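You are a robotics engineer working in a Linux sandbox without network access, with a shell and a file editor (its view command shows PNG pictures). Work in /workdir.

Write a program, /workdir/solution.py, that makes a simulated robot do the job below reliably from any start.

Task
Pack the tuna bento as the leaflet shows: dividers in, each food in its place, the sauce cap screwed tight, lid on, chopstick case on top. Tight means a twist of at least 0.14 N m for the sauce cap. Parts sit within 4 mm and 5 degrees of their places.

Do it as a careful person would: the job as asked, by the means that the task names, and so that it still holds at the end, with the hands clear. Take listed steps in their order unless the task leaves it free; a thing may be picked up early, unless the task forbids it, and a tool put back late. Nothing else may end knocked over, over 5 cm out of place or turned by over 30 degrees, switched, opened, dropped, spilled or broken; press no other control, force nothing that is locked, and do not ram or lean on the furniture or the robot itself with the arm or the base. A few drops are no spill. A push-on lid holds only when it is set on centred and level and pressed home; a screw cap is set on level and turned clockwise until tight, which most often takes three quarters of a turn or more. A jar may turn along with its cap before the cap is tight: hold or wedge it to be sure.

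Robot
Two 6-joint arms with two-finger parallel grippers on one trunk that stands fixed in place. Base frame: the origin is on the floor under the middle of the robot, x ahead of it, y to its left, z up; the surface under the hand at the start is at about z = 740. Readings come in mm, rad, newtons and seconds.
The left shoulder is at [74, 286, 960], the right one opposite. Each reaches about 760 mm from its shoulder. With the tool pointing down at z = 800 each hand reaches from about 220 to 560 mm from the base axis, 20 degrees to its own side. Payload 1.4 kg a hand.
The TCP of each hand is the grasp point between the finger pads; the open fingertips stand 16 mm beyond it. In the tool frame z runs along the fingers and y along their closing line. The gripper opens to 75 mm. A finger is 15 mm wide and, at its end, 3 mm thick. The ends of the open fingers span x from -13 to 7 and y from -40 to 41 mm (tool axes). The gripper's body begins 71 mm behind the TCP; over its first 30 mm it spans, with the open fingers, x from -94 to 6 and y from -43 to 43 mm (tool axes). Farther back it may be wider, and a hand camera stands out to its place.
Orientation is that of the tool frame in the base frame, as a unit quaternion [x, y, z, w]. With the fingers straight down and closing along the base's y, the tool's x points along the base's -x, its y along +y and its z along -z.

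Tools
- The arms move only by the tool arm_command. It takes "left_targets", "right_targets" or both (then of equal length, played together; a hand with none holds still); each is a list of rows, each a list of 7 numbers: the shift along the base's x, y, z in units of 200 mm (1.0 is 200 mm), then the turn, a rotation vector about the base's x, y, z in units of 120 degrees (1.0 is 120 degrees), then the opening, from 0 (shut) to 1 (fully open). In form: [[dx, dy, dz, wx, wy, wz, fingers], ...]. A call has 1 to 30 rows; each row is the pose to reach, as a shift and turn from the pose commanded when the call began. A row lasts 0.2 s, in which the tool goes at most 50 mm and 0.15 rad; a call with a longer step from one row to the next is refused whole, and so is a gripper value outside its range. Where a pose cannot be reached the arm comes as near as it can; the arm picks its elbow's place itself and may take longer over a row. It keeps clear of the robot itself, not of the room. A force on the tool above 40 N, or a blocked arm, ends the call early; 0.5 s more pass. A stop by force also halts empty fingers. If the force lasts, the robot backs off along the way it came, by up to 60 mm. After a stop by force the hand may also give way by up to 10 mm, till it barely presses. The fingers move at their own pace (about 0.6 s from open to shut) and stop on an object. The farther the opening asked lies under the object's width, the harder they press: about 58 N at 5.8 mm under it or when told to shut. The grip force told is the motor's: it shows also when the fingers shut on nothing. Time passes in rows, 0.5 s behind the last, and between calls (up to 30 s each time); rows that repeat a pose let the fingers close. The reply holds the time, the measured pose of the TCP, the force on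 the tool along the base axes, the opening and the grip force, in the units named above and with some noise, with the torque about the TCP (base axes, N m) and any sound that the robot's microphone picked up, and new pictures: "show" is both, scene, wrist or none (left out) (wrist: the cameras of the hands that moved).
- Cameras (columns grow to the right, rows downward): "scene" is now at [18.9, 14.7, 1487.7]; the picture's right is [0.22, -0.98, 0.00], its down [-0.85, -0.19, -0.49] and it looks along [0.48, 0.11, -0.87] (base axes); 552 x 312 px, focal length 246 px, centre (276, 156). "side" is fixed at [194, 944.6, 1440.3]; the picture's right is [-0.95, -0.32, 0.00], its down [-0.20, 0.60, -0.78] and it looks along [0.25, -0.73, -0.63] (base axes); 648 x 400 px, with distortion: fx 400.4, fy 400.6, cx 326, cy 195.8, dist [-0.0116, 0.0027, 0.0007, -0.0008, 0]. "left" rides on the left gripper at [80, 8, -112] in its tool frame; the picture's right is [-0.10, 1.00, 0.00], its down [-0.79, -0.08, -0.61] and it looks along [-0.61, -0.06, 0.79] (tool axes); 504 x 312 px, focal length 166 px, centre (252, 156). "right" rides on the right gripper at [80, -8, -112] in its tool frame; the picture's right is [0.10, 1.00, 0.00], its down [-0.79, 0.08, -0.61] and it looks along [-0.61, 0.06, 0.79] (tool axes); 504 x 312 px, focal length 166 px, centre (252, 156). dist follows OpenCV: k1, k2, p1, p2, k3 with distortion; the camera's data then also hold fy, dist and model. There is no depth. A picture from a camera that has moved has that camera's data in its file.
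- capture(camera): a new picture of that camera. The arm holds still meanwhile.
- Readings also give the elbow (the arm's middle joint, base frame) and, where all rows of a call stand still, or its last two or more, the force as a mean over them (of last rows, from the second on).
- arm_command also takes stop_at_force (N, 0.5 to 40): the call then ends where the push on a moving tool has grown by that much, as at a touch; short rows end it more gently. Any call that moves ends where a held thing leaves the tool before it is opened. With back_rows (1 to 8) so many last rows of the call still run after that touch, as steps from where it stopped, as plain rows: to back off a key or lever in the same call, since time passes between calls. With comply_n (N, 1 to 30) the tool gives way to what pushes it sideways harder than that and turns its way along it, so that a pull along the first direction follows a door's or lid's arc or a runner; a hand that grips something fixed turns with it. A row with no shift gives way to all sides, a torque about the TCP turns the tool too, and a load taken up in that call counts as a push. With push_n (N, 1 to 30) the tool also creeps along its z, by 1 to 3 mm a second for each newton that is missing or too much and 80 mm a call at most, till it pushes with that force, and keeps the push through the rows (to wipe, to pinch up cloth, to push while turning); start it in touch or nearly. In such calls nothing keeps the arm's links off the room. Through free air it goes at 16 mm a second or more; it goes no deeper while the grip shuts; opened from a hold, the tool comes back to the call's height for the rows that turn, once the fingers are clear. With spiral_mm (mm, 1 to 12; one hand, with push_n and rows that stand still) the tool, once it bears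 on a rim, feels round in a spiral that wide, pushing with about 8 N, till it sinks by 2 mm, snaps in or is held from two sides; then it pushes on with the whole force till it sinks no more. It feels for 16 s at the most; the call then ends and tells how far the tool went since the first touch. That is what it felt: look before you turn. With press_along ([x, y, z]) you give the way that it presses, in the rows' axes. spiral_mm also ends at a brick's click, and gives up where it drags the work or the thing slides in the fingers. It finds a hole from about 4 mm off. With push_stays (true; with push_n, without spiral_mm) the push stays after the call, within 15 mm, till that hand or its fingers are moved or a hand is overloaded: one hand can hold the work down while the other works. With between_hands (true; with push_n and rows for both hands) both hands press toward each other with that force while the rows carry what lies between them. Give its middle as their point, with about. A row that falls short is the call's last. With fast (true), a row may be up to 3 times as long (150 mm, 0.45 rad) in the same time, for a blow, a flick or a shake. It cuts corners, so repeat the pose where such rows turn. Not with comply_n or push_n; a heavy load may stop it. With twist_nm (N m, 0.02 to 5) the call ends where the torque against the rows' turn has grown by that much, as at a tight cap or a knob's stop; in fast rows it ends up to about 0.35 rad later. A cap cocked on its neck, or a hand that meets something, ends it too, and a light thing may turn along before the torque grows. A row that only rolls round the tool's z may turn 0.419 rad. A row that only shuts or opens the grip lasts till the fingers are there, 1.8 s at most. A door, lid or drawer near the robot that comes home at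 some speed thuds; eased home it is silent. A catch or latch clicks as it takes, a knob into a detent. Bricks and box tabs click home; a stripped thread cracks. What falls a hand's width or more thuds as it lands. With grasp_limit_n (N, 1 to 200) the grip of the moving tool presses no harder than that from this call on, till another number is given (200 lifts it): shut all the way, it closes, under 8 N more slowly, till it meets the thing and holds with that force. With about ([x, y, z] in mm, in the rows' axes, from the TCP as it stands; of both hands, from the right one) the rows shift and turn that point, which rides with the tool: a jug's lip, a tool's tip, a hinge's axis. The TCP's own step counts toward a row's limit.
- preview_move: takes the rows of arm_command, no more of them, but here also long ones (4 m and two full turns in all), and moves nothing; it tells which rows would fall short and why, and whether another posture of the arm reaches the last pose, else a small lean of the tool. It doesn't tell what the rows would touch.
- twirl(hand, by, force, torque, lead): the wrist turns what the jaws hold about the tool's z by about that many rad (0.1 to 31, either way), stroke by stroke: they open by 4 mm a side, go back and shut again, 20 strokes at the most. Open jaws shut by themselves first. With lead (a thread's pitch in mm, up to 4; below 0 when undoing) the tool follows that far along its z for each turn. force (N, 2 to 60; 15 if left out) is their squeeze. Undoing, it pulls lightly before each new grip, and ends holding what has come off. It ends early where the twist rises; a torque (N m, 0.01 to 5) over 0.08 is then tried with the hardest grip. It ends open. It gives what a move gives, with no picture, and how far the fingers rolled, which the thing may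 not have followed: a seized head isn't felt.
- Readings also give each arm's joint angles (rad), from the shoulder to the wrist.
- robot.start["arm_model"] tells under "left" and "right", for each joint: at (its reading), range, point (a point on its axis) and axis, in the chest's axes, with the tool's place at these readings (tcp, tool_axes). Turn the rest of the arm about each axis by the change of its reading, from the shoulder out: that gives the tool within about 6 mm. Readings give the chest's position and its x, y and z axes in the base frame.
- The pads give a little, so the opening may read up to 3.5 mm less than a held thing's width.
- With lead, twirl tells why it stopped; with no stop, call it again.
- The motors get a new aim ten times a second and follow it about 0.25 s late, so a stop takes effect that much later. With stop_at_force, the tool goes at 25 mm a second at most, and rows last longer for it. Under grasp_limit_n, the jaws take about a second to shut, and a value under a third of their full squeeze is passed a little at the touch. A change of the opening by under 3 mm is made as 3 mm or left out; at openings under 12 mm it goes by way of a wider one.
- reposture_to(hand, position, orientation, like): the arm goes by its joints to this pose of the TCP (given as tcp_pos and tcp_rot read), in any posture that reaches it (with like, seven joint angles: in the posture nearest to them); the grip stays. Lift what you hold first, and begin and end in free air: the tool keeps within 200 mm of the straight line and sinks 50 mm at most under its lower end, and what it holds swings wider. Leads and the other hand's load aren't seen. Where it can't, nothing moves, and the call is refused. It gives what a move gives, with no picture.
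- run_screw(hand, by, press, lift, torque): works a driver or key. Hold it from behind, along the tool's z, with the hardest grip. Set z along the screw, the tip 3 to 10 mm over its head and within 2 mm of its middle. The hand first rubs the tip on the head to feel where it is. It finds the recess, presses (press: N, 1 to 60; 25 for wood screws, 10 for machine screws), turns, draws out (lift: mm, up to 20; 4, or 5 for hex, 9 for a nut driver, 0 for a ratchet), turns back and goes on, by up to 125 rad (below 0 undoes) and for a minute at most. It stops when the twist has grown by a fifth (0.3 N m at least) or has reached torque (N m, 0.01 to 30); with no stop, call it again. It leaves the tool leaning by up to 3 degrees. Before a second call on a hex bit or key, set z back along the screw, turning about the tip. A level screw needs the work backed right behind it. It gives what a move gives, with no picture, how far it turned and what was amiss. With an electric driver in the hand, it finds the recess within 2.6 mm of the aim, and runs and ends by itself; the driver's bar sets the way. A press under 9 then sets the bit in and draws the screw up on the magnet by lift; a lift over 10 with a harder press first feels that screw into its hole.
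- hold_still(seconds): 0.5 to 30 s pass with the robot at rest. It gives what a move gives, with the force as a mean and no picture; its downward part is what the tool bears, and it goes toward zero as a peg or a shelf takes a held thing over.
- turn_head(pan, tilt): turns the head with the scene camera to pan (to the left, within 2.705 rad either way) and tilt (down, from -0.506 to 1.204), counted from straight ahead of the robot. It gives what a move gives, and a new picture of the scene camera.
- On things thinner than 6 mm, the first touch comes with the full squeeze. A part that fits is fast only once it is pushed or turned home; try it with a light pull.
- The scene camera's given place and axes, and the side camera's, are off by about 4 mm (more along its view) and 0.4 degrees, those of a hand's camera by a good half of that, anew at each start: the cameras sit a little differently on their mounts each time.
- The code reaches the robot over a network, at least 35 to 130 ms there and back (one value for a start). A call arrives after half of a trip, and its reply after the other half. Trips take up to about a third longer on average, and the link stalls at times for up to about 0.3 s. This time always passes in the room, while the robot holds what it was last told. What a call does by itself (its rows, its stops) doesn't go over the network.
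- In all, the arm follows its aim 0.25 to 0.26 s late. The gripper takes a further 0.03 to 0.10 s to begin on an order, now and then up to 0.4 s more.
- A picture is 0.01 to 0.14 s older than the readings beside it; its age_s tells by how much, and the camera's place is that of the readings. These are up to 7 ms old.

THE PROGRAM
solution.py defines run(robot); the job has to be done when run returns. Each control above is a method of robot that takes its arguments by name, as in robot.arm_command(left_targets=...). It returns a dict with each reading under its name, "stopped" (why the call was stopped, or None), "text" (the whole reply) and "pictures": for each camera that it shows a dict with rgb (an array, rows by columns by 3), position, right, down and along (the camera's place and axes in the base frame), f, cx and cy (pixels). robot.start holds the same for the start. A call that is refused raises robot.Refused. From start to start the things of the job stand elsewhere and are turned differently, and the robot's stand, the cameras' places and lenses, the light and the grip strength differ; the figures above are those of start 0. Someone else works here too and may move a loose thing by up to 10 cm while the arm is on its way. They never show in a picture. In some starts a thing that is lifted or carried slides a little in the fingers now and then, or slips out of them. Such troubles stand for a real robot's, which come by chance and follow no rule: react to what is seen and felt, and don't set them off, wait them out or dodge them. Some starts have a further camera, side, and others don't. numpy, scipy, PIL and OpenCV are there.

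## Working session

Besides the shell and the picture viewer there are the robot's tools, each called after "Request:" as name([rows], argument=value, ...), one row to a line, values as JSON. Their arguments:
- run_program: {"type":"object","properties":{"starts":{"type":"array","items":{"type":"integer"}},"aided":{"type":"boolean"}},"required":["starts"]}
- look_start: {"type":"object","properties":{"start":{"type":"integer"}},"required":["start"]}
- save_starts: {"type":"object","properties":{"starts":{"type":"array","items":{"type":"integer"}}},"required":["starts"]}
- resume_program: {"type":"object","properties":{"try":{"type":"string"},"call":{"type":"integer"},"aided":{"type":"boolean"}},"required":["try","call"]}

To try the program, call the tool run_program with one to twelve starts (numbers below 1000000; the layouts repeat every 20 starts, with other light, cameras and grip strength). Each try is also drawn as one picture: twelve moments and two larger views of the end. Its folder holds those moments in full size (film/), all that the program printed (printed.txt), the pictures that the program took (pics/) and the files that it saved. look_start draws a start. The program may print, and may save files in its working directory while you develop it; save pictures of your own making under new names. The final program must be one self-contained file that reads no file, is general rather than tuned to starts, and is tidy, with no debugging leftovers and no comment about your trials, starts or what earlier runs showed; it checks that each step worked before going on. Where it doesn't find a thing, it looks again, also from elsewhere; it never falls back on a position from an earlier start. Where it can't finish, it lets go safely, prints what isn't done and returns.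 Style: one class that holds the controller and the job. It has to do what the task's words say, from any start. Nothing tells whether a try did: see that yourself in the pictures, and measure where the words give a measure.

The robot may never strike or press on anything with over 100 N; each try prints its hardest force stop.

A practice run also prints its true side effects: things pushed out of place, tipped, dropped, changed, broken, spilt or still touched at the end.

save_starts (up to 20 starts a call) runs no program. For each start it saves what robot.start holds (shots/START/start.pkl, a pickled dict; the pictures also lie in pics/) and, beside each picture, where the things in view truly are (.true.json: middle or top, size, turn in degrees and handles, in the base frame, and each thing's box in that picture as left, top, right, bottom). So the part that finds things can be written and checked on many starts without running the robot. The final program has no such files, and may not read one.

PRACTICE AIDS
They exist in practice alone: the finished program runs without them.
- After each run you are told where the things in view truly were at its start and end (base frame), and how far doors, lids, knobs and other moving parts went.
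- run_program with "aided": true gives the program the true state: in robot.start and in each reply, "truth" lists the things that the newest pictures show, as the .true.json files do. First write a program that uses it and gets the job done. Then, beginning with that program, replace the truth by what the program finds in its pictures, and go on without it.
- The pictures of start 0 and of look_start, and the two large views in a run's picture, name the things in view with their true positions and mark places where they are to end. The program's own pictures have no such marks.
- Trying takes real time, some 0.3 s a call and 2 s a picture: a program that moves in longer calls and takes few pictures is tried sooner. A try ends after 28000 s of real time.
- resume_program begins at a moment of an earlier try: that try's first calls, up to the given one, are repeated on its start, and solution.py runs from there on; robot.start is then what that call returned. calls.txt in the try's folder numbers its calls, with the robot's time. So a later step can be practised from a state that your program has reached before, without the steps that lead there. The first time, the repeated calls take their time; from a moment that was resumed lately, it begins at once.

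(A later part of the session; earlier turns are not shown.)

```bash
cd /workdir && cat src/35_hands.py
```

```text
    def set_room(self, rack):
        """The board, the table, the leaflet and the wall, by the pose of the long divider's place in the rack."""
        rack = shift(*rack[:2, 3], BOARD_Z + 17) @ turn(2, yaw_of(rack))
        self.board = rack @ shift(57.6, 0, -22)
        self.floors = [(self.board, BOARD_HALF, 0), (shift(0, 0, TABLE_Z - 50), np.array([2e3, 2e3, 50]), 0)]
        self.fixtures = [(rack @ shift(x, y, -12), np.array([8.0, 7, 5]), 0)
                         for x, span in ((0, 70), (-38, 49), (-76, 49)) for y in (-span, span)]
        self.leaflet = (rack @ shift(278, 0, -27) @ turn(1, 28 * DEG) @ shift(10, 0, 165), np.array([10.0, 235, 140]), 0)
        self.fixtures += [self.leaflet, (rack @ shift(0, -800, 0), np.array([900.0, 100, 900]), 0),
                          (shift(0, 0, 700), np.array([165.0, 480, 195]), 0)]
        self.fixtures += [(shift(x, y, 900), np.array([radius, radius, height]), radius)
                          for x, y, radius, height in ((60, 300, 75.0, 140), (60, -300, 75.0, 140), (0, 0, 60.0, 700))]

    # ------------------------------------------------------------ choosing grips and spots

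    def crowding(self, tools, widths, thing):
        """How hard it is for the open hand to get to these poses round the thing, and the best openings for it."""
        slack, balls = np.array([[1.5], [4], [7], [10]]), hand_points(0)
        openings = np.minimum(widths + 2 * slack + np.zeros(len(tools)), 75)
        ways = backed(tools, np.array([0, 8, 20, 36])[:, None, None])
        gaps = (distances(carry(ways, opened(balls, openings)), self.solids([thing])) - balls[:, 3]).min(0)
        costs = 0.3 * (5 - gaps.min(-1)).clip(0) + 0.4 * (2.5 - gaps.min(-1)).clip(0) + 0.12 * (15 - gaps[..., -len(BODY_POINTS):].min(-1)).clip(0)
        costs = np.where(np.minimum.accumulate(gaps.min(-1)) > 0.5, costs + 0.08 * (10 - slack), np.inf)[1:]
        return costs.min(0), openings[1 + costs.argmin(0), np.arange(len(tools))]

    def rough_draws(self, hand, thing, anchors, figures):
        """Seeks grips that come at the thing askew, for where it lies at the end of the arm's reach."""
        low = np.array([-0.7, -0.42, -0.55, -1, 0] if thing.shape.small else [-0.7, 0, -0.26, 0, 0])
        high = np.array([1.25, 0.42, 0.55, 1, 1] if thing.shape.small else [0.9, 0, 0.26, 0, 0])
        rows, draws = self.rng.integers(len(anchors), size=4000), self.rng.uniform(low, high, (4000, 5))
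        pose, balls, solids = self.where(thing), hand_points(0, 30), self.solids([thing])
        for step in (0.12, 0.06, 0.03, 0.015, 0.01):
            poses, _, costs = grip_poses(anchors[rows], figures[rows], draws)
            tools = pose @ poses
            q = self.rough_joints(hand, tools)
            short = norm((forward(hand, inverse(hand, tools)) - tools)[:, :3, 3], axis=1)
            short += 25 * np.maximum(0.2 - joint_margin(q), 0.75 - q[:, 2]).clip(0)
            points = carry(tools, opened(balls, figures[rows, 0] + 14))
            costs = costs + 0.5 * short + 0.5 * (4 - (distances(points, solids) - balls[:, 3]).min(1)).clip(0)
            best = np.argsort(costs)[:100]
            rows, draws = np.tile(rows[best], 15), np.tile(draws[best], (15, 1))
            draws[100:] = (draws[100:] + step * (high - low) * self.rng.standard_normal((1400, 5))).clip(low, high)
        return rows[:300], draws[:300]

    def grips(self, hand, thing, rough):
        """The grips that this hand can take on the thing, about in the order of their cost."""
        if thing.holder in SIDE:
            if thing.holder == hand:
                yield SimpleNamespace(held=inv(thing.pose), width=self.arms[hand].width, least=0, cost=0)
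            return
        pose = self.where(thing)
        anchors, figures = handles(thing.kind, pose)
        rows, pitch = grid(np.arange(len(anchors)), PITCHES)
        draws = np.c_[pitch, np.zeros((len(rows), 4))]
        if rough:
            rows, draws = map(np.concatenate, zip((rows, draws), self.rough_draws(hand, thing, anchors, figures)))
        poses, held, least = grip_poses(anchors[rows], figures[rows], draws)
        least += self.awkwardness(hand, pose @ poses) + 2.5 * thing.ambiguous * (figures[rows, 0] > 40)
        least[np.isinf(self.awkwardness(hand, backed(pose @ poses, HOVER)))] = np.inf
        for failed in thing.shunned:
            least += 1.5 * (norm(untwist(inv(failed) @ pose @ poses) / [20, 20, 20, 0.5, 0.5, 0.5], axis=1) < 1)
        order = np.argsort(least)[:np.isfinite(least).sum()]
        for first in range(0, len(order), 50):
            some = order[first:first + 50]
            costs, openings = self.crowding(pose @ poses[some], figures[rows[some], 0] + 14 * abs(draws[some, 1]), thing)
            for k, cost, opening in zip(some, costs, openings):
                if np.isfinite(cost):
                    yield SimpleNamespace(pose=poses[k], held=held[k], width=figures[rows[k], 0], opening=opening,
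                                          least=least[k], cost=least[k] + cost)

    def plan(self, hand, thing, goals, rough=False, bound=np.inf):
        """The cheapest way to take the thing and set it down at one of the poses that goals(grip) offers."""
        best, worst = None, 50 if thing.holder == hand and not thing.shape.small else np.inf
        for grip in islice(self.grips(hand, thing, rough), 600):
            if grip.least >= bound:
                break
            poses, costs = goals(grip)
            tools = poses @ grip.held
            costs = costs + grip.cost + self.awkwardness(hand, tools)
            some = np.argsort(costs)[:min(8, (costs < bound).sum())]
            if len(some):
                costs = (costs[some] + self.crowding(tools[some], grip.width, thing)[0].clip(0, worst)
                         + 0.3 * self.awkwardness(hand, shift(z=HOVER) @ tools[some]))
                if costs.min() < bound:
                    bound = costs.min()
                    best = SimpleNamespace(hand=hand, grip=grip, goal=poses[some[costs.argmin()]], cost=bound)
        return best

    def seats(self, thing):
        """The goals that put the thing in its place in the box."""
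        poses = self.where(self.box) @ thing.place @ turn(2, np.arange(0, 2 * np.pi, thing.shape.period or np.pi / 12))
        free, rate = (0.3, 8) if thing.shape.period else (0.15, 20 if thing is self.cap else 8)
        return lambda grip: (poses, rate * max(tilt_of(grip.held @ FLIP) - free, 0))

    def stands(self, thing, up):
        """The goals that stand a small thing on the board for the left hand, with this axis of it upward."""
        spots = carry(self.board, np.c_[tuple(grid(np.arange(-138, 139, 12), np.arange(-410, 411, 12), [5]))])
        room = distances(spots + [0, 0, 6], self.solids([thing], floor=False))
        costs = (norm(spots[:, :2] - [60, 300], axis=1) - 400).clip(0) / 60 + (48 - room).clip(0) / 8
        costs += (55 - distances(spots, [(self.where(self.box), self.box.shape.half + 20, 0)])).clip(0) / 10
        costs = np.where(room > 32, costs, np.inf)
        if thing.holder != 'left':
            costs += (norm(spots[:, :2] - [60, -300], axis=1) - 440).clip(0) / 80
        chosen = []
        while len(chosen) < 14 and np.isfinite(costs.min()):
            chosen.append(np.r_[spots[costs.argmin()], costs.min()])
            costs[norm(spots - chosen[-1][:3], axis=1) < 35] = np.inf
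        x, y, z, costs = np.reshape(chosen, (-1, 4)).T[..., None]
        heading, pitch = grid(np.arange(18) * np.pi / 9, PITCHES)
        tools, corners = turn(2, heading) @ turn(1, pitch) @ FLIP, corner_points(thing.shape)

        def goals(grip):
            turns = tools @ inv(grip.held)
            turns[:, :3, 3] = 0
            lean = np.arccos((turns[:, 2, :3] @ up).clip(-1, 1))
            turns, lean = turns[lean < 0.42], lean[lean < 0.42]
            poses = shift(x, y, z - carry(turns, corners)[..., 2].min(1)) @ turns
            return poses.reshape(-1, 4, 4), (costs + 6 * lean).ravel()

        return goals

    def flat_poses(self, thing, ys):
        """Poses in which a large thing lies level with the board, about the left arm."""
        x, y, yaw = grid(np.arange(-175, 171, 15), ys, np.arange(12) * np.pi / 12)
        return self.board @ shift(x, y, 5 + thing.shape.half[2]) @ turn(2, yaw)

    def footprint(self, thing, poses):
        x, y, z = thing.shape.half
        return carry(poses, np.c_[tuple(grid(np.linspace(-x, x, 13), np.linspace(-y, y, int(y / 10) + 2), [7 - z]))])

    def sidings(self, thing, taken, gone=()):
        """Poses in which the lid or the case lies safely out of the way, and their costs.  taken holds further
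        things with the poses that they are to have; those that are gone don't count where they are now."""
        poses = self.flat_poses(thing, np.arange(-150, 640, 15))
        far = norm(poses[:, :2, 3] - [60, 300], axis=1)
        corners = carry(poses, corner_points(thing.shape, 999))
        local, beyond = carry(inv(self.board), corners), self.beyond_board(corners).max(1)
        on_table = (local[..., 1].min(1) > BOARD_HALF[1] + 8) & (local[..., 1].max(1) < 730)
        on_board = (beyond < -4) | (self.beyond_board(poses[:, :3, 3]) < -45)
        costs = (far - 450).clip(0) / 60 + 0.7 * (on_board & (beyond > 0))
        poses[on_table, 2, 3] += TABLE_Z - BOARD_Z
        keep = (on_table & (local[..., 0].min(1) > -178) | on_board) & (far < 620)
        solids = self.solids([thing, *gone], floor=False) + [(pose, other.shape.half, 0) for other, pose in taken]
        room = distances(self.footprint(thing, poses[keep]), solids).min(1)
        return poses[keep][room > 12], (costs[keep] + (30 - room).clip(0) / 12)[room > 12]

    def clearing(self, berth, things):
        """What it costs to get these things out of the way of a box at this pose, and where they would go."""
        cost, taken = 0, [(self.box, berth)]
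        for k, thing in enumerate(things):
            poses, costs = self.sidings(thing, taken, things[:k])
            if not len(poses):
                return np.inf, taken
            cost, taken = cost + costs.min(), taken + [(thing, poses[costs.argmin()])]
        return cost, taken

    def box_costs(self, poses):
        """How hard it would be for the left hand to fill a box at these poses."""
        u, v, heading = np.array([(u, v, heading) for v in (-43, 43) for u, heading in (
            (-99, 0), (-63, np.pi), (63, 0), (99, np.pi))]).T
        tools = poses[:, None, None] @ shift(u, v) @ turn(2, heading) @ turn(1, np.array([[0], [0.2], [-0.2]])) @ FLIP
        costs = self.awkwardness('left', tools) + [[0], [0.5], [0.5]]
        across = poses[:, None, None] @ shift([-40, 40], 0, 13) @ turn(2, np.array([[1], [-1]]) * np.pi / 2) @ FLIP
        costs = np.c_[costs.min(1), self.awkwardness('left', across).min(1)].clip(0, 8)
        return 2 * costs.mean(1) + costs.max(1)

    # ------------------------------------------------------------ taking and setting down

    def confirm(self, view, thing):
        """Observes the thing, allowing for a small shift if it isn't where it was."""
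        if self.observe(view, thing):
            return True
        before, size = self.cov.copy(), thing.shape.half.max()
        if thing.holder in SIDE:
            self.cov[np.ix_(thing.rows, thing.rows)] += 25 * self.arms[thing.holder].sliding
        else:
            flat = thing.shape.small or self.beyond_board(carry(self.where(thing), corner_points(thing.shape, 60))).max() < 0
            self.loosen(thing, 5, *(0, 0) if flat else (2, 2 / size), 4 / size)
        if self.observe(view, thing):
            return True
        self.cov = before
        return False

    def obscure(self, thing, hand):
        """A red divider doesn't show against the box's red lining, and the fingers hide too much of a food that they hold."""
        if thing.kind.endswith('divider'):
            return self.in_box(carry(self.where(thing), corner_points(thing.shape, 60))).any()
        return thing.holder == hand and thing.shape.small and thing.kind not in ('cap', 'closed pot')

    def look(self, hand, needed=(), others=()):
        """Takes a picture in which the needed things have to be seen; the others are observed if they show."""
        view = self.picture(hand)
        for thing in others:
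            if self.obscure(thing, hand):
                continue
            if thing.holder == hand or self.shown(view, thing) > 0.4:
                self.confirm(view, thing)
        for thing in needed:
            if not self.confirm(view, thing):
                thing.doubtful = True
                raise RuntimeError(f'the {thing.kind} is not where it was')
        return view

    def look_round(self, view, point, without):
        """Checks on the small things near this point."""
        for thing in self.known(without):
            loose = thing.holder not in SIDE and (not thing.seated or thing is self.pot)
            if thing.shape.small and loose and norm(self.where(thing)[:2, 3] - point[:2]) < 85:
                if self.shown(view, thing) > 0.85 and not self.confirm(view, thing) and thing.holder is None:
                    thing.doubtful = True

    def aim(self, hand, target, watch, tolerance=FINE, looks=3):
        """Brings the tool to target(), looking anew at the watched things after each move."""
        self.look(hand, others=watch)
        for _ in range(looks):
            if abs(self.miss(hand, target()) / tolerance).max() < 1.2:
                break
            self.settle(hand, target(), tolerance)
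            self.look(hand, others=watch)

    def reach(self, hand, tool, opening=None):
        self.use(hand)
        if not self.travel(hand, self.joints_for(hand, tool), opening):
            raise RuntimeError(f'the {hand} hand finds no free way')

    def approach(self, hand, tool, speed=50):
        if not self.slide(hand, tool, speed):
            raise RuntimeError(f'the {hand} hand was stopped on its way')

    def withdraw(self, hand, distance=HOVER):
        if not self.slide(hand, backed(self.tool(hand), distance)):
            self.slide(hand, backed(self.tool(hand), distance / 2) @ shift(z=-distance / 2))

    def fingers(self, hand, opening, **options):
        arm = self.arms[hand]
        if arm.command is None:
            self.regain_command(hand)
        self.play(hand, [arm.command] * 3, opening, **options)
        return arm.width

    def grasp(self, hand, thing, grip):
        """Closes on the thing; its pose is from now on kept in the tool's frame."""
        arm, askew = self.arms[hand], abs(untwist(inv(grip.pose) @ grip.held)[3:])
        width = self.fingers(hand, 0, grasp_limit_n=SQUEEZE.get(thing.kind, SOFT_SQUEEZE))
        give = 5 if thing.kind in SQUEEZE else 9
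        if not max(grip.width - give, 0.8) < width < grip.width + 3.5 + 25 * askew.sum():
            self.fingers(hand, grip.opening)
            thing.doubtful = True
            raise RuntimeError(f'the fingers did not close on the {thing.kind} as they should')
        slip = untwist(inv(self.tool(hand)) @ self.where(thing) @ grip.pose) * [1, 0, 1, 0, 1, 0]
        pose = twist(slip) @ inv(grip.held)
        lever = np.eye(6)
        lever[:3, 3:] = np.cross(pose[:3, 3], np.eye(3))
        lever = np.kron(np.eye(2), pose[:3, :3].T) @ lever
        size = max(thing.shape.half.max(), 25)
        wobble = np.array([0.5 / size + 0.005, 1.2 / size, 0.3 / size]) + 0.7 * askew
        cov, arm.sliding = (lever @ np.diag(np.square(spreads)) @ lever.T
                            for spreads in ([0.8, 0.4, 0.9, *wobble], [0.4, 0.1, 1.0, 0.002, 0.9 / size, 0.002]))
        for each in (cov, arm.sliding) * (not thing.shape.period):
            each[5], each[:, 5] = 0, 0
        self.assume(thing, self.tool(hand) @ pose, cov, hand)
        arm.hold = max(0.55 * grip.width if grip.width > 10 else 0, 0.7)
        if thing.ambiguous and grip.width < 40 and askew.sum() < 0.1:
            self.gauge(thing, grip, width)
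        thing.tumbled = False

    def gauge(self, thing, grip, width):
        """A thing that looks the same on its side is then narrower between the pads."""
        thing.ambiguous = False
        if (width < NARROW[thing.kind]) != (grip.width < 2 * thing.shape.half[0] - 1):
            roll, arm = turn(1, np.pi / 2), self.arms[thing.holder]
            axes, cov = np.kron(np.eye(2), roll[:3, :3]), self.cov[np.ix_(thing.rows, thing.rows)]
            self.assume(thing, self.where(thing) @ roll, axes.T @ cov @ axes, thing.holder)
            arm.sliding = axes.T @ arm.sliding @ axes

    def pick(self, thing, way):
        hand, grip = way.hand, way.grip
        if thing.holder == hand:
            return
        at = lambda up: backed(self.where(thing) @ grip.pose, up)
        by_box = thing is not self.box and distances(at(0)[:3, 3], [(self.where(self.box), self.box.shape.half, 0)]) < 59
        watch = [self.box] * bool(by_box) + [thing]
        self.reach(hand, at(HOVER), grip.opening)
        fresh, self.examined = self.examined is thing, None
        view = self.look(hand, [thing] * (not fresh), watch if fresh else watch[:-1])
        self.look_round(view, self.where(thing)[:3, 3], [thing])
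        if np.isinf(self.crowding(at(0)[None], grip.width, thing)[0] + self.awkwardness(hand, at(0))):
            raise RuntimeError(f'the {thing.kind} has to be taken another way')
        thing.shunned.append(at(0))
        top = carry(self.where(thing), corner_points(thing.shape))[:, 2].max()
        near = min(top + 7 - (at(0) @ [0, 0, 16, 1])[2], HOVER - 10)
        self.approach(hand, at(near))
        self.aim(hand, lambda: at(near), watch, FINE * max(1, (grip.opening - grip.width) / 9))
        self.approach(hand, at(0), 40)
        self.aim(hand, lambda: at(0), watch, FINE * 1.3, 1)
        if norm(self.miss(hand, at(0))[:3]) > 6:
            thing.doubtful = True
            raise RuntimeError(f'the fingers do not get round the {thing.kind}')
        thing.origin = self.where(thing)
        self.grasp(hand, thing, grip)
        thing.shunned, thing.seated = [], False
        self.withdraw(hand, HOVER + 25 * (thing is self.box))
        self.arms[hand].lifted = self.tool(hand)
        if not self.obscure(thing, hand):
            self.look_at_load(hand)

    def look_at_load(self, hand, needed=()):
        """Things may slide in the fingers on the way: sees anew how the held one lies."""
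        thing = self.held(hand)
        self.cov[np.ix_(thing.rows, thing.rows)] += self.arms[hand].sliding
        return self.look(hand, needed, [thing])

    def over(self, hand, goal, holder, up):
        """The tool's pose that holds its load this far over a goal, given in the holder's frame."""
        return self.frame(holder) @ shift(z=up) @ goal @ inv(self.held(hand).pose)

    def release(self, hand, goal, holder, sideways):
        """Lets go of the load, which is taken to come to rest level at about the goal, and draws back."""
        thing, arm = self.held(hand), self.arms[hand]
        cost, opening = self.crowding(self.tool(hand)[None] @ shift(z=-2), arm.width, thing)
        goal, size = self.frame(holder) @ goal, thing.shape.half.max()
        level, height = levelled(thing.shape, goal)
        pose = shift(*self.where(thing)[:2, 3], carry(goal, corner_points(thing.shape))[:, 2].min() + height)
        pose = pose @ turn(2, yaw_of(self.where(thing) @ inv(goal))) @ shift(*-level[:3, 3]) @ level
        self.assume(thing, pose, self.spread(thing, pose, sideways, 0.5, min(0.6 / size, 0.01), sideways / size), holder)
        if holder == 'box':
            self.loosen(self.box, 0.5, 0, 0, 0.004)
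        self.fingers(hand, opening[0] if np.isfinite(cost[0]) else arm.width + 7)
        self.withdraw(hand)

    def set_down(self, hand, goal):
        """Sets the load down on the board or the table."""
        thing = self.held(hand)
        self.reach(hand, self.over(hand, goal, None, HOVER + 25 * (thing is self.box)))
        self.take_bearings(self.look_at_load(hand))
        if thing is self.box:
            goal = shift(*0.7 * (goal - self.where(thing))[:2, 3]) @ goal
        self.approach(hand, self.over(hand, goal, None, 8))
        if thing is not self.box:
            self.settle(hand, self.over(hand, goal, None, 8), FINE * [3, 3, 1.3, 3, 3, 3])
        self.approach(hand, self.over(hand, goal, None, -3 * (thing is self.box)), 25)
        self.release(hand, goal, None, 4)
        if not thing.shape.small:
            pose = self.where(thing)
            self.assume(thing, *self.resting(thing, pose, thing.shape.half[2])[0])
        thing.doubtful = thing.tumbled = not self.confirm(self.picture(hand), thing)
```

```bash
cd /workdir && cat src/27_find.py src/30_plan.py
```

```text
    # ------------------------------------------------------------ finding

    def in_box(self, points):
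        if self.box.pose is None or self.box.holder:
            return np.zeros(points.shape[:-1], bool)
        local = (points[..., :2] - self.box.pose[:2, 3]) @ self.box.pose[:2, :2]
        return (abs(local) < self.box.shape.half[:2]).all(-1)

    def box_level(self):
        """The height at which things rest within the box's outline: on its floor, or on its lid."""
        return BOARD_Z + 27.5 + (FLOOR_Z if self.box.shape.lined else LID_Z - 1)

    def beyond_board(self, points):
        """How far these points lie outside the board's edge."""
        local = (points[..., :2] - self.board[:2, 3]) @ self.board[:2, :2]
        return (abs(local) - BOARD_HALF[:2]).max(-1)

    def outward(self, point):
        return unit(self.beyond_board(point + np.eye(3)) - self.beyond_board(point))

    def resting(self, thing, pose, height):
        """The ways in which the thing may rest at about this place and turn: poses, each with its covariance."""
        sideways, yaw = 4 + thing.shape.half.max() / 30, min(0.2, 5 / thing.shape.half.max())
        at = lambda level: shift(z=level + height - pose[2, 3]) @ pose
        flat = lambda level, up, tilt: (at(level), self.spread(thing, pose, sideways, up, tilt, yaw))
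        if self.board is None:
            return [flat(BOARD_Z, 3, 0.025)]
        if thing is not self.box and self.in_box(pose[:3, 3]):
            floor = self.box_level()
            return [flat(floor, 0.5, 0.01), flat(floor + 6, 5, 0.3), flat(floor + 24, 8, 0.3)]
        beyond = self.beyond_board(pose[:3, 3])
        if not thing.shape.small:
            corners = self.beyond_board(carry(pose, corner_points(thing.shape, 50)))
            if corners.max() < 0 or corners.min() > 10:
                return [flat(BOARD_Z if beyond < 0 else TABLE_Z, 0.5, 0.003)]
            return [flat(BOARD_Z - 1 if beyond < 0 else TABLE_Z + 3, 2, 0.025)]
        outward = self.outward(pose[:3, 3])
        reach = (corner_points(thing.shape) @ pose[:3, :3].T @ outward).max()
        ways = [flat(BOARD_Z, 0.7, 0.01)] * bool(beyond < 8) + [flat(TABLE_Z, 0.7, 0.01)] * bool(beyond > reach - 8)
        edge, axis = shift(*(pose[:3, 3] - beyond * outward)[:2], BOARD_Z), np.cross([0, 0, 1], outward)
        for spans in ((1.25, 1.12), (1.65, 1.4)) * bool(-2 < beyond < reach + 16):
            leaning, steeper = (edge @ twist(np.r_[0, 0, 0, np.arcsin(min(10 / (span * reach), 0.8)) * axis])
                                @ shift(*(span - 1) * reach * outward - pose[:3, 3] + [0, 0, height]) @ pose
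                                for span in spans)
            step = untwist(inv(leaning) @ steeper)
            ways.append((leaning, self.spread(thing, leaning, 3.5, 1, 0.02, yaw) + np.outer(step, step)))
        return ways

    def variants(self, thing, pose, count):
        """The ways in which the thing may rest at about this pose, on any of its sides, lying in so many directions."""
        place, ways = shift(*pose[:2, 3]) @ turn(2, np.arctan2(-pose[0, 1], pose[1, 1])), []
        for way, (rest, height) in enumerate(resting_turns(thing.kind, thing.tumbled)):
            if not way or thing.tumbled or self.beyond_board(pose[:3, 3]) > 0:
                directions = 1 if abs(rest[2, 2]) > 0.5 else 2 if thing.shape.period else count
                for yaw in np.arange(directions) * 2 * np.pi / directions:
                    ways += self.resting(thing, place @ turn(2, yaw) @ rest, height)[:2 if way else None]
        return ways

    def rated(self, sights, thing, pose, cov):
        """The best pose near this one, with how much the views that show it best speak for it."""
        def clarity(view, to_camera, _):
            points = carry(to_camera @ pose, thing.shape.points[::8])
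            return np.mean(look_up(view, project(view, points))[1] * (points[:, 2] > 30))**3 / norm(points.mean(0))

        fits, weights = [], np.array([clarity(*sight) for sight in sights])
        for k in np.argsort(-weights)[:min(3, (weights > 0.3 * weights.max()).sum())]:
            view, to_camera, blocks = sights[k]
            seen, area, share = search(view, thing.shape, to_camera @ pose, cov, blocks, self.rng)
            fits.append((weights[k], area, share, outline_share(view, thing.shape, seen, blocks), inv(to_camera) @ seen))
        if not fits:
            return SimpleNamespace(outline=0)
        weights, *figures, poses = (np.array(column) for column in zip(*fits))
        area, share, outline = np.average(figures, 1, weights)
        pose = poses[np.argmax(weights * figures[2] * figures[1])]
        return SimpleNamespace(kind=thing.kind, pose=pose, cov=cov, share=share, outline=outline,
                               merit=area * share * outline * (0.8 if tilt_of(pose) > 1 else 1))

    def candidates(self, views, thing, region, count):
        """Where in the region (least x and y, greatest x and y) a thing of this kind may be, the likeliest first."""
        sights, found = [], []
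        ground = np.stack(np.meshgrid(np.arange(*region[::2], CELL), np.arange(*region[1::2], CELL), BOARD_Z,
                                      indexing='ij'), -1)[:, :, 0]
        if thing.shape.small:
            ground[..., 2] += (TABLE_Z - BOARD_Z) * (self.beyond_board(ground) / 20).clip(0, 1)
        ground[self.in_box(ground), 2] = self.box_level()
        for view in views:
            camera = self.camera(view)
            into, half = blocks = self.blocks(camera, [thing])
            mask = (half[:, :2].min(1) < 50) | (not thing.shape.small)
            into, half = into[mask], half[mask]
            if self.leaflet:
                into, half = np.r_[into, [inv(self.leaflet[0]) @ camera]], np.r_[half, [self.leaflet[1]]]
            sights.append((covered(view, (into, half)), inv(camera), blocks))
        for way, (rest, height) in enumerate(resting_turns(thing.kind, thing.tumbled)):
            top = ground + [0, 0, 2 * height - 4 if thing.shape.small else height]
            for match in matches(sights, thing.shape, rest, top, count):
                if not way or thing.tumbled or self.beyond_board(match[:3, 3]) > 0:
                    found += [self.rated(sights, thing, *each) for each in self.variants(thing, match, 2)]
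        found = [each for each in found if each.outline > 0.3 and each.share * each.outline > 0.06]
        return sorted(found, key=lambda each: -each.merit)

    def identify(self, views, things, region):
        """Gives these things the free places that suit them best in the views; returns those that got none."""
        missing, found = list(things), []
        for thing in missing:
            if thing.pose is not None:
                rolled = bool(thing.kind in NARROW and tilt_of(self.where(thing)) > 1)
                thing.heading, thing.ambiguous = self.where(thing)[:3, 2 * rolled], thing.ambiguous or rolled
            thing.ambiguous = thing.ambiguous or thing.tumbled and thing.kind in NARROW
            thing.pose, thing.holder, thing.seated = None, None, False
        for kind in sorted({thing.kind for thing in missing}):
            alike = [thing for thing in missing if thing.kind == kind]
            found += self.candidates(views, alike[0], region, len(alike) + 3)
        for each in sorted(found, key=lambda each: -each.merit):
            thing = next((thing for thing in missing if thing.kind == each.kind), None)
            if thing is not None:
                core = carry(each.pose, corner_points(thing.shape) * 0.5)
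                if distances(core, self.solids(room=False)).min() > 0:
                    inside = thing is not self.box and self.in_box(each.pose[:3, 3])
                    flip = turn(2, thing.shape.period * (each.pose[:3, 0] @ thing.heading < 0))
                    axes = np.kron(np.eye(2), flip[:3, :3])
                    self.assume(thing, each.pose @ flip, axes.T @ each.cov @ axes, 'box' if inside else None)
                    self.noted(thing, each, found)
                    missing = [other for other in missing if other is not thing]
        return missing

    def noted(self, thing, each, found):
        pass

    def look_over(self, hand, points, heights, count):
        """Pictures that show these points from near by and from several sides."""
        self.use(hand)
        arm, views = self.arms[hand], []
        tools, shows = self.outlooks(hand, points, heights)
        eyes = (tools @ CAMERA_MOUNT[hand])[:, :3, 3]
        rays, q = points - eyes[:, None], self.joints_for(hand, tools)
        worth = shows * np.minimum(160 / norm(rays, axis=2), 1) * (-4 * unit(rays)[..., 2] - 2.5).clip(0, 1)
        rays = unit(rays)
        for _ in range(3 * count):
            gain = lambda some: worth[some].sum(1) * (1 - 0.08 * abs(q[some] - arm.q).max(1))
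            best = np.argsort(-gain(np.arange(len(q))))[:40]
            if len(views) == count or not worth[best].any():
                break
            blocks = self.blocks(without=[thing for thing in self.things if thing.shape.small])
            clear = self.clearance(tools[best], self.bulk(hand, 75)) > arm.margin
            worth[best] *= clear[:, None] * ~np.array([hidden(eye, points, blocks) for eye in eyes[best]])
            best = best[np.argmax(gain(best))]
            if worth[best].any() and self.travel(hand, q[best], 75):
                views.append(self.picture(hand))
                self.take_bearings(views[-1])
                worth *= np.where(worth[best] > 0, 0.6 * (1 - (rays * rays[best]).sum(2).clip(0)**6), 1)
            worth[best] = 0
        return views

    def take_bearings(self, view):
        """Whatever large things the view shows keep the arm's errors known."""
        for thing in self.known():
            near = norm((self.where(thing) - self.camera(view))[:3, 3]) < (650 if thing is self.box else 330)
            if near and not (thing.shape.small or thing.doubtful or thing.holder) and self.shown(view, thing) > 0.5:
                self.observe(view, thing)

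    def nearer_hand(self, point):
        return 'left' if point[1] > 0 else 'right'

    def look_for(self, thing, point, radius, count):
        """Looks for the thing within this radius of the point."""
        extent, low = (radius, 800) if thing.shape.small else (radius + 100, 890)
        spots = np.c_[tuple(grid(*(np.linspace(-0.7, 0.7, 4) * extent + point[k] for k in (0, 1)), [BOARD_Z + 25]))]
        views = self.look_over(self.nearer_hand(point), spots, (low, low + 60 + radius / 2), count)
        if not views or self.identify(views, [thing], np.r_[point[:2] - radius, point[:2] + radius]):
            return False
        ways = self.variants(thing, self.where(thing), 12)
        thing.doubtful, self.examined = not self.choose(views, thing, ways), thing
        return not thing.doubtful

    def table_views(self, count):
        """Pictures of the whole working area, and that area's bounds."""
        x, y = self.board[:2, 3]
        region = np.array([x - 210, y - 560, x + 230, y + 680])
        spots = np.c_[tuple(grid(np.arange(*region[::2], 55), np.arange(*region[1::2], 55), [BOARD_Z + 15]))]
        sides = {'left': spots[:, 1] > y - 60, 'right': spots[:, 1] < y}
        return [view for hand in SIDE for view in self.look_over(hand, spots[sides[hand]], (900, 1010), count)], region

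    def locate(self, thing, far=True):
        """Makes sure where a doubtful thing is: from near by, then round about, then all over the table."""
        if thing.holder in SIDE or thing.pose is not None and not thing.doubtful:
            return
        if far and self.held('left') is not None and not self.held('left').shape.small:
            self.unload('left')
        if thing.pose is not None:
            point = self.where(thing)[:3, 3]
            if thing.shape.small and self.look_for(thing, point, 30, 2):
                return
            if not self.look_for(thing, point, 140, 3):
                thing.pose = None
            elif not thing.shape.small:
                return
        for _ in range(2):
            if thing.pose is None and far:
                views, region = self.table_views(5)
                self.identify(views, [thing], region)
            if thing.pose is not None and self.look_for(thing, self.where(thing)[:3, 3], 30, 2):
                return
            thing.pose, thing.tumbled = None, True
        raise RuntimeError(f'the {thing.kind} is not to be found')

    def survey(self):
        """Finds the box and the dividers' rack from the head, learns the arms' errors there, then finds the rest."""
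        for hand in SIDE:
            self.park(hand)
        rack = SimpleNamespace(kind='rack', shape=SHAPES['rack'], tumbled=False)
        for pan, tilt in ((0.1, 1.05), (0.4, 0.95), (-0.2, 0.95), (0.1, 0.8)):
            views = [self.view_of('scene', self.robot.turn_head(pan=pan, tilt=tilt)['pictures']['scene'])]
            if not self.identify(views, [self.box], (200, -400, 800, 600)):
                racks = self.candidates(views, rack, (200, -400, 800, 600), 4)
                if racks:
                    break
        else:
            raise RuntimeError('the box and the dividers are not to be found')
        slot = shift(*racks[0].pose[:2, 3], BOARD_Z + 17) @ turn(2, wrap(yaw_of(racks[0].pose) + np.pi / 2, np.pi))
        self.set_room(slot @ shift(38))
        pose = slot @ shift(38) @ turn(2, np.pi / 2)
        self.assume(self.dividers[0], pose, self.spread(self.dividers[0], pose, 9, 0.5, 0.004, 0.02))
        self.assume(self.box, *self.resting(self.box, self.box.pose, 27.5)[0])
        self.loosen(self.box, 3)
        for hand in SIDE:
            self.calibrate(hand)
            self.set_room(self.dividers[0].pose @ turn(2, -np.pi / 2))
            for divider, y in zip(self.dividers[1:], (38, 76)):
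                pose = self.dividers[0].pose @ shift(y=y)
                self.assume(divider, pose, self.spread(divider, pose, 3, 0.5, 0.004, 0.015))
        views, region = self.table_views(5)
        self.identify(views, [self.lid, self.case], region)
        self.identify(views, [thing for thing in self.things if thing.shape.small], region)
        for thing in self.known([self.box] + self.dividers):
            thing.doubtful = self.beyond_board(thing.pose[:3, 3]) > -14
            across = thing.pose[:3, 0] @ self.outward(thing.pose[:3, 3])
            if thing.kind == 'rice ball' and thing.doubtful and abs(across) > 0.45:
                self.assume(thing, *self.resting(thing, levelled(thing.shape, thing.pose)[0] @ turn(2, np.pi * (across < 0)), 14.5)[0])
                thing.ambiguous = True

    # ------------------------------------------------------------ keeping clear

    def solids(self, without=(), floor=True, room=True):
        solids = self.fixtures + self.floors * floor if room else []
        for thing in self.known(without):
            if thing.holder not in SIDE:
                pose, shape = self.where(thing), thing.shape
                corner = 0 if shape.period else shape.half[0]
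                solids += [(pose @ shift(*middle), half, corner) for middle, half in [*shape.boxes, *shape.panes]]
        return solids

    def clearance(self, tools, balls, without=(), floor=True):
        return (distances(carry(tools, balls[:, :3]), self.solids(without, floor)) - balls[:, 3]).min(-1)

    def held(self, hand):
        return next((thing for thing in self.things if thing.holder == hand), None)

    def bulk(self, hand, opening):
        """Balls for the hand with what it holds."""
        thing, balls = self.held(hand), hand_points(opening, 8)
        if thing is None:
            balls = np.r_[balls, hand_points(opening / 3, 12)[:-len(BODY_POINTS)]]
        else:
            load = carry(thing.pose, corner_points(thing.shape))
            balls = np.r_[balls, np.c_[load, np.full(len(load), 12 * (thing is self.box))]]
        return balls

    def rough_joints(self, hand, tools):
        errors = self.arms[hand].errors
        return inverse(hand, tools) - errors[:6] - errors[6:12] * [0, 10, 5, 1, 0, 0]

    def awkwardness(self, hand, tools):
        """How near these poses are to the ends of the arm's reach; infinite beyond them.  A stretched arm shakes."""
        q = self.rough_joints(hand, tools)
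        margin = joint_margin(q)
        stretch = np.interp(q[..., 2], [0.52, 0.68, 0.9], [8, 0.6, 0])
        return np.where(margin > 0.07, (0.3 - margin).clip(0) * 4 + stretch, np.inf)

    def route(self, hand, goal, balls, margin):
        """Joint angles to pass on the way to these, so that the hand keeps clear; None if there are none."""
        arm = self.arms[hand]
        ends = np.array([arm.goal, goal])
        tools = true_tool(hand, ends, 0, arm.errors)
        room = np.minimum(self.clearance(tools, balls), margin)
        inward = unit([60, 300 * SIDE[hand]] - tools[:, :2, 3])
        ways = [ends]
        for rise, pull in sorted(zip(*grid([0, 20, 45, 75, 110, 160, 220], [0, 40, 100, 170])), key=sum):
            raised = shift(*(pull * inward).T, tools[:, 2, 3].max() + rise - tools[:, 2, 3]) @ tools
            above = np.clip(self.joints_for(hand, raised), JOINT_LOW + 0.05, JOINT_HIGH - 0.05)
            ways.append(np.r_[ends[:1], above, ends[1:]])
        for way in ways:
            path = np.vstack([np.linspace(a, b, int((abs(b - a) * JOINT_LEVER).sum() / 15) + 2)
                              for a, b in zip(way, way[1:])])
            gone = np.r_[0, np.cumsum(norm(np.diff(path, axis=0) * JOINT_LEVER, axis=1))]
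            needed = np.minimum(np.minimum(room[0] + 0.15 * gone, room[1] + 0.15 * (gone[-1] - gone)), margin) - 2
            if (self.clearance(true_tool(hand, path, 0, arm.errors), balls) > needed).all():
                return way[1:]
        return None

    def travel(self, hand, goal, opening=None):
        """Takes the arm to these joint angles through free air."""
        arm = self.arms[hand]
        for _ in range(3):
            if arm.command is None:
                self.regain_command(hand)
            width = arm.width if self.held(hand) else max(arm.width, opening or 0)
            way = self.route(hand, goal, self.bulk(hand, width), arm.margin)
            if way is None:
                return False
            pace, opening = (0.6, None) if self.held(hand) else (1.0, opening)
            if self.follow(hand, self.sweep(hand, way, pace), opening):
                return True
        return False

    def slide(self, hand, tool, speed=60, rest=2, **options):
        """Moves the tool straight to this pose, at about so many mm a second."""
        arm = self.arms[hand]
        if arm.command is None:
            self.regain_command(hand)
        path = self.joints_for(hand, straight(true_tool(hand, arm.goal, arm.slack, arm.errors), tool, speed / 5))
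        if joint_margin(path[-1]) < -0.01:
            return None
        return self.follow(hand, np.clip(path, JOINT_LOW, JOINT_HIGH), rest=rest, **options)

    def park(self, hand):
        if abs(self.arms[hand].q - PARKED[hand]).max() > 0.1:
            self.travel(hand, PARKED[hand], 75)

    def use(self, hand):
        """Gets the other arm out of this one's way."""
        for other in SIDE:
            if other != hand:
                self.park(other)

    # ------------------------------------------------------------ choosing views

    def outlooks(self, hand, points, heights, count=9000):
        """Random poses in reach near these points, and which points each one's camera sees beside the fingers."""
        draw = lambda low, high: self.rng.uniform(low, high, count)
        x, y, _ = points[self.rng.integers(len(points), size=count)].T
        reach = heights[1] - BOARD_Z
        tools = (shift(x + draw(-reach - 60, reach / 2), y + draw(-reach - 60, reach + 60), draw(*heights))
                 @ turn(2, draw(-np.pi, np.pi)) @ turn(0, draw(-0.4, 0.4)) @ turn(1, draw(-0.7, 0.5)) @ FLIP)
        tools = tools[self.awkwardness(hand, tools) < 1]
        return tools, in_sight(hand, tools, points)

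    def calibrate(self, hand, count=7):
        """Learns the arm's errors from views of the box's rim in postures that differ much.

        If the views disagree, an early one has misled the filter, and it begins anew.
        """
        self.use(hand)
        arm, visited, misses, start = self.arms[hand], [self.arms[hand].q], 0, self.snapshot()
        for _ in range(4 * count):
            if misses > 1 and len(visited) < 6:
                self.restore(*start)
                visited, misses, arm.margin = visited[:1], 0, 45
            rim = carry(self.box.pose, corner_points(self.box.shape, 60))
            tools, shows = self.outlooks(hand, rim[rim[:, 2] > self.box.pose[2, 3]], (850, 1000), 14000)
            best = np.argsort(-shows.mean(1), kind='stable')[:150]
            best = best[self.clearance(tools[best], self.bulk(hand, 75)) > arm.margin]
            share = shows[best].mean(1)
            q = self.joints_for(hand, tools[best[share >= min(0.75, 0.9 * share.max(initial=0))]])
            novelty = norm((q[:, None] - np.array(visited)) * [2, 1.5, 1.5, 2, 2, 0.6], axis=2).min(1)
            goal = q[np.argmax(novelty - 0.2 * abs(q - arm.q).max(1))]
            if self.travel(hand, goal, 75):
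                view = self.picture(hand)
                misses += 1
                if self.observe(view, self.box):
                    visited, misses = visited + [goal], misses - 1
                    arm.margin = max(15, 45 - 8 * (len(visited) - 1))
                    if len(visited) > 4 and self.shown(view, self.dividers[0]) > 0.7:
                        self.observe(view, self.dividers[0])
            if len(visited) > count:
                return
        raise RuntimeError(f'the {hand} hand does not see the box where it is expected')
```

```bash
cd /workdir && cat harness.py exp/j1.py sb.sh lg.sh mk.sh
```

```text
# ======== dev harness
import sys, pickle, time, traceback
np.set_printoptions(precision=1, suppress=True, linewidth=170)
NAME={'closed box':'box','bento box':'box','seared tuna slice':'tuna','omelette slice':'omelette','cucumber roll':'roll','bento lid':'lid'}
U=np.array([1,1,1,1/DEG,1/DEG,1/DEG])
def tpose(t): return shift(*t['centre'])@turn(2,t['yaw']*DEG)
class Tap:
    def __init__(s,robot): s._r=robot; s.start=robot.start; s.Refused=robot.Refused; s.n=0; s.t=robot.start.get('t',0); s.last=dict(robot.start); s.f=open('calls.pkl','wb'); s.packer=None
    def __getattr__(s,name):
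        def call(**kw):
            s.n+=1
            try: r=getattr(s._r,name)(**kw)
            except s.Refused as e: print(f'[{s.n}] REFUSED',name,str(e)[:200]); raise
            s.last.update({k:v for k,v in r.items() if k!='pictures'}); s.t=r.get('t',s.t); s.pics=r.get('pictures')
            odd={k:v for k,v in r.items() if 'out of reach' in k or 'sound' in k or 'hear' in k or (k=='stopped' and v)}
            if 'push_n' in kw: odd=r['text'].split('chest')[-1][-400:]
            if odd: print(f'[{s.n}] t={s.t}',name,str(odd)[:400])
            pickle.dump((s.n,name,kw,{k:v for k,v in r.items() if k not in('pictures','truth')}),s.f); s.f.flush()
            return r
        return call
class Dev(BentoPacker):
    def __init__(s,robot):
        s.obs=open('obs.pkl','wb'); s.quiet=False; s.t0=time.time(); super().__init__(Tap(robot))
    def say(s,*a): print(f'[{s.robot.n}] t={s.robot.t:.0f}',*a)
    def truth(s,kind): return [t for t in s.robot.last.get('truth',[]) if NAME.get(t['name'],t['name'])==kind]
    def of(s,kind): return [t for t in s.things if t.kind==kind]
    def from_truth(s):
        for kind in set(KINDS):
            for th,t in zip(s.of(kind),sorted(s.truth(kind),key=lambda t:-t['centre'][0])):
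                P=tpose(t); flat=t['tilt']==0; s.assume(th,P,s.spread(th,P,4,.6 if flat else 3,.005 if flat else .03 if t['tilt']<5 else .3,.03))
        s.set_room(shift(*s.of('long divider')[0].pose[:3,3]))
    def view_of(s,camera,picture):
        v=super().view_of(camera,picture); v.n=s.robot.n; v.camera=camera; v.width=s.arms[camera].width if camera in s.arms else 0; v.gains=np.median(s.gains.get(camera,[np.ones(3)])[-9:],0); return v
    def observe(s,view,thing,*a,**k):
        rows=np.r_[:78,thing.rows]; M0,J=s.expect(view,thing); cov=J@s.cov[np.ix_(rows,rows)]@J.T; blocks=s.blocks(s.camera(view),[thing])
        ok=super().observe(view,thing,*a,**k); M1,_=s.expect(view,thing)
        pickle.dump(dict(n=view.n,hand=view.hand,width=view.width,gains=view.gains,kind=thing.kind,held=thing.holder,stats=s.stats[:2],M0=M0,M1=M1,cov=cov,ok=ok,blocks=blocks,cam=s.camera(view)),s.obs); s.obs.flush()
        if not(s.quiet and ok): s.say(' see',thing.kind,thing.holder or '',untwist(inv(M0)@M1)*U if ok else 'FAILED %.2f %.2f'%s.stats[:2])
        return ok
    def layout(s):
        T=pickle.load(open('/workdir/tmp/truths.pkl','rb')); box=lambda L:np.array([t['centre'] for t in L if t['name']=='bento box'][0])
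        return min(range(20),key=lambda n:norm(box(T[n])-box(s.robot.start['truth'])))
    def force(s,hand='left'): return np.array(s.robot.last.get(hand+'_mean force',s.robot.last[hand+'_ft_force']))
    def save(s,name):
        pickle.dump({k:v for k,v in vars(s).items() if k not in('robot','obs','t0')},open(name+'.state','wb')); s.say('state saved',name); open(name+'.stamp','w').write(repr((s.robot.t,list(s.robot.last['left_tcp_pos']))))
    def load(s,path):
        d=pickle.load(open(path,'rb')); new=s.things; vars(s).update(d)
        for a in s.arms.values(): vars(a).setdefault('gaps',[])
        for t,n in zip(s.things,new): v={**vars(n),**vars(t)}; vars(t).clear(); vars(t).update(v); t.shape=SHAPES[t.kind]
    def pick(s,th,way):
        if th.holder!=way.hand:
            g=way.grip; T=s.where(th)@g.pose; a=untwist(inv(g.pose)@g.held)[3:]/DEG
            s.say('PICK',th.kind,way.hand,s.where(th)[:3,3],'tilt %.0f tool tilt %.0f askew %.0f open %.0f/%.0f cost %.1f/%.1f'%(tilt_of(s.where(th))/DEG,tilt_of(T@FLIP)/DEG,norm(a),g.opening,g.width,g.cost,way.cost),'->',way.goal[:3,3],'yaw %.0f tilt %.0f'%(yaw_of(way.goal)/DEG,tilt_of(way.goal)/DEG))
        return super().pick(th,way)
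    def true_off(s,th):
        T=s.truth(th.kind); B=s.truth('box')
        if not T or not B or th.place is None: return ''
        B=tpose(B[0]); B=B@turn(2,np.pi*(B[:3,0]@s.where(s.box)[:3,0]<0)); t=min(T,key=lambda t:norm(t['centre']-(B@th.place)[:3,3])); d=inv(th.place)@inv(B)@tpose(t)
        return 'true %s yaw %.0f tilt %.0f'%(d[:3,3].round(0),wrap(yaw_of(d),np.pi)/DEG*bool(th.shape.period),t['tilt'])
    def sits(s,th):
        ok=super().sits(th)
        if th.holder=='box' and not th.doubtful and(getattr(th,'said',None) is None or th.said[0]!=ok or norm(th.said[1]-th.pose[:3,3])>1):
            th.said=ok,th.pose[:3,3]; d=inv(th.place)@th.pose; s.say('SITS' if ok else 'OFF',th.kind,d[:3,3],'yaw %.1f tilt %.1f'%(wrap(yaw_of(d),np.pi)/DEG*bool(th.shape.period),tilt_of(d)/DEG),s.true_off(th))
        return ok
    def grasp(s,h,th,g):
        m=s.miss(h,s.where(th)@g.pose)*U
        try: super().grasp(h,th,g)
        finally: s.say(' grasp miss',m,'width',s.arms[h].width,'force',s.robot.last.get(h+'_grip_force'))
    def release(s,h,goal,holder,sw):
        th=s.held(h); th.said=None
        if holder: s.say(' release',untwist(inv(s.frame(holder)@goal)@s.where(th))*U,'width',s.arms[h].width)
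        return super().release(h,goal,holder,sw)
    def gauge(s,b,w): s.say(' GAUGE',w,[t['tilt'] for t in sorted(s.truth('rice ball'),key=lambda t:norm(t['centre']-s.where(b)[:3,3]))[:1]]); super().gauge(b,w)
    def offsets(s,th,goal):
        h=super().offsets(th,goal); s.say(' height %.1f'%h[:,2].max(),untwist(inv(s.where(s.box)@goal)@s.where(th))*U,s.force()); return h
    def back_off(s):
        s.setbacks=getattr(s,'setbacks',0)+1; s.say('setback',s.setbacks)
        if s.setbacks>LIMIT: raise KeyError('too many setbacks')
        super().back_off()
    def table_views(s,count):
        s.sweeps=getattr(s,'sweeps',0)+1; s.say('table views')
        if s.sweeps>LIMIT+1: raise KeyError('too many sweeps')
        return super().table_views(count)
    def look_for(s,th,p,r,c):
        s.merits=[]; n=s.robot.n; ok=super().look_for(th,p,r,c); s.say(' look for',th.kind,p,r,'from',n,'ok' if ok else 'FAILED',*['%.2f'%m for m in sorted(s.merits)[:-4:-1]],'' if th.pose is None else 'tilt %.0f'%(tilt_of(s.where(th))/DEG)); return ok
    def noted(s,thing,each,found):
        if not s.quiet: s.say(' noted',thing.kind,each.pose[:3,3],'tilt %.0f share %.2f outline %.2f merit %.0f'%(tilt_of(each.pose)/DEG,each.share,each.outline,each.merit))
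    def error(s,th):
        T=[t for t in s.robot.last.get('truth',[]) if NAME.get(t['name'],t['name'])==th.kind] or [t for t in s.robot.start.get('truth',[]) if NAME.get(t['name'],t['name'])==th.kind]
        if th.pose is None: return th.kind+' MISSING'
        if not T: return ''
        P=s.where(th); t=min(T,key=lambda t:norm(t['centre']-P[:3,3])); d=P[:3,3]-t['centre']; tl=tilt_of(P)/DEG; dy=abs(wrap(yaw_of(P)-t['yaw']*DEG,np.pi))/DEG*bool(th.shape.period)
        return f"{th.kind} off {norm(d[:2]):.0f} dz {d[2]:.0f} tilt {tl:.0f}/{t['tilt']:.0f} yaw {dy:.0f}" if norm(d[:2])>20 or abs(tl-t['tilt'])>8 or(dy>8 and tl<45) else ''
MOCK=False; LIMIT=2
def phases(s):
    def pack(*kinds): return lambda:[s.pack(k) for k in kinds]
    return dict(survey=s.survey,box=lambda:s.attempt('box',s.place_box),dividers=pack('long divider','short divider'),fan=lambda:s.attempt('fan',s.face_fan),
        tuna=pack('tuna'),omelette=pack('omelette'),rice=pack('rice ball'),cups=pack('ginger cup','bean cup'),rolls=pack('roll'),pot=pack('pot'),
        cap=lambda:s.attempt('cap',s.seal_pot),check=lambda:s.attempt('check',s.check_over),lid=pack('lid'),case=pack('case'))
def go(s,*names):
    for name in names or phases(s):
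        s.say('=====',name); s.setbacks=s.sweeps=0; phases(s)[name](); s.save(name); s.done=name
def resume(s):
    import glob
    for f in sorted(glob.glob('/workdir/runs/*/*.stamp'))[::-1]:
        if open(f).read()==repr((s.robot.start['t'],list(s.robot.start['left_tcp_pos']))):
            s.load(f[:-5]+'state'); s.quiet=True; s.say('loaded',f); N=list(phases(s)); name=f.split('/')[-1][:-6]
            return N[N.index(name)+1:] if name in N else N
    return list(phases(s))
def run(robot):
    import contextlib
    s=Dev(robot); s.done=''; err=''
    with open('log.txt','w',buffering=1) as f, contextlib.redirect_stdout(sys.stdout if MOCK else f):
        try: experiment(s)
        except Exception: print(traceback.format_exc()); err=traceback.format_exc().splitlines()[-1]
    s.say('done',s.done,err,'real',round(time.time()-s.t0),'cpu',round(time.process_time()))
def experiment(s):
    s.quiet=True; go(s,*resume(s))
#!/bin/bash
# sb.sh RUN [starts] : phases, setbacks, misplacements
for d in runs/$1_start*; do n=${d##*start}; if [ -n "$2" ] && [[ ! " $2 " =~ " $n " ]]; then continue; fi
echo "--- $n: $(grep '] t=.*=====' $d/log.txt | sed 's/ t=[0-9]* ===== /:/; s/\[//; s/\]//' | tr '\n' ' ')"
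grep -v '^  \|^Trace\|^$\|^During\|state saved\|=====' $d/log.txt | awk '/^\[/{n=$1} /^[a-z][a-z ]*: /&&!/^head/{print n,$0} / OFF |REFUSED|heard|stopped.:|out of reach|table views/{print}' | sed 's/ t=[0-9.]*//; s/  */ /g; s/placing the //' | cut -c1-150; done
#!/bin/bash
# lg.sh RUN_START PHASE [lines] : log from that phase on
r=runs/${1/_/_start}; echo "--- $1"; sed -n "/===== $2/,\$p" $r/log.txt | grep -v '^  \|^Trace\|^$\|^During\|state saved' | sed 's/ t=[0-9.]*//; s/  */ /g' | cut -c1-230 | head -${3:-60}
#!/bin/bash
python mock.py $1 > tmp/m1.txt 2>&1 & python mock.py $2 > tmp/m2.txt 2>&1; wait; cat tmp/m1.txt tmp/m2.txt | grep -v "see\|state saved\|grasp miss\|release\|height\|SITS" | sed 's/ t=[0-9]*//; s/  */ /g' | cut -c1-160 | grep -i "==  *start\|PICK \($3\)\|Error:\|BOXCOST" | sed 's/askew 0//; s/open [0-9/]*//; s/left //; s/tilt 0$//; s/\] tilt [0-9]* tool/]/; s/^\[[0-9]*\] PICK//; s/\.[0-9]* / /g;s/\.[0-9]*\]/]/g'
```

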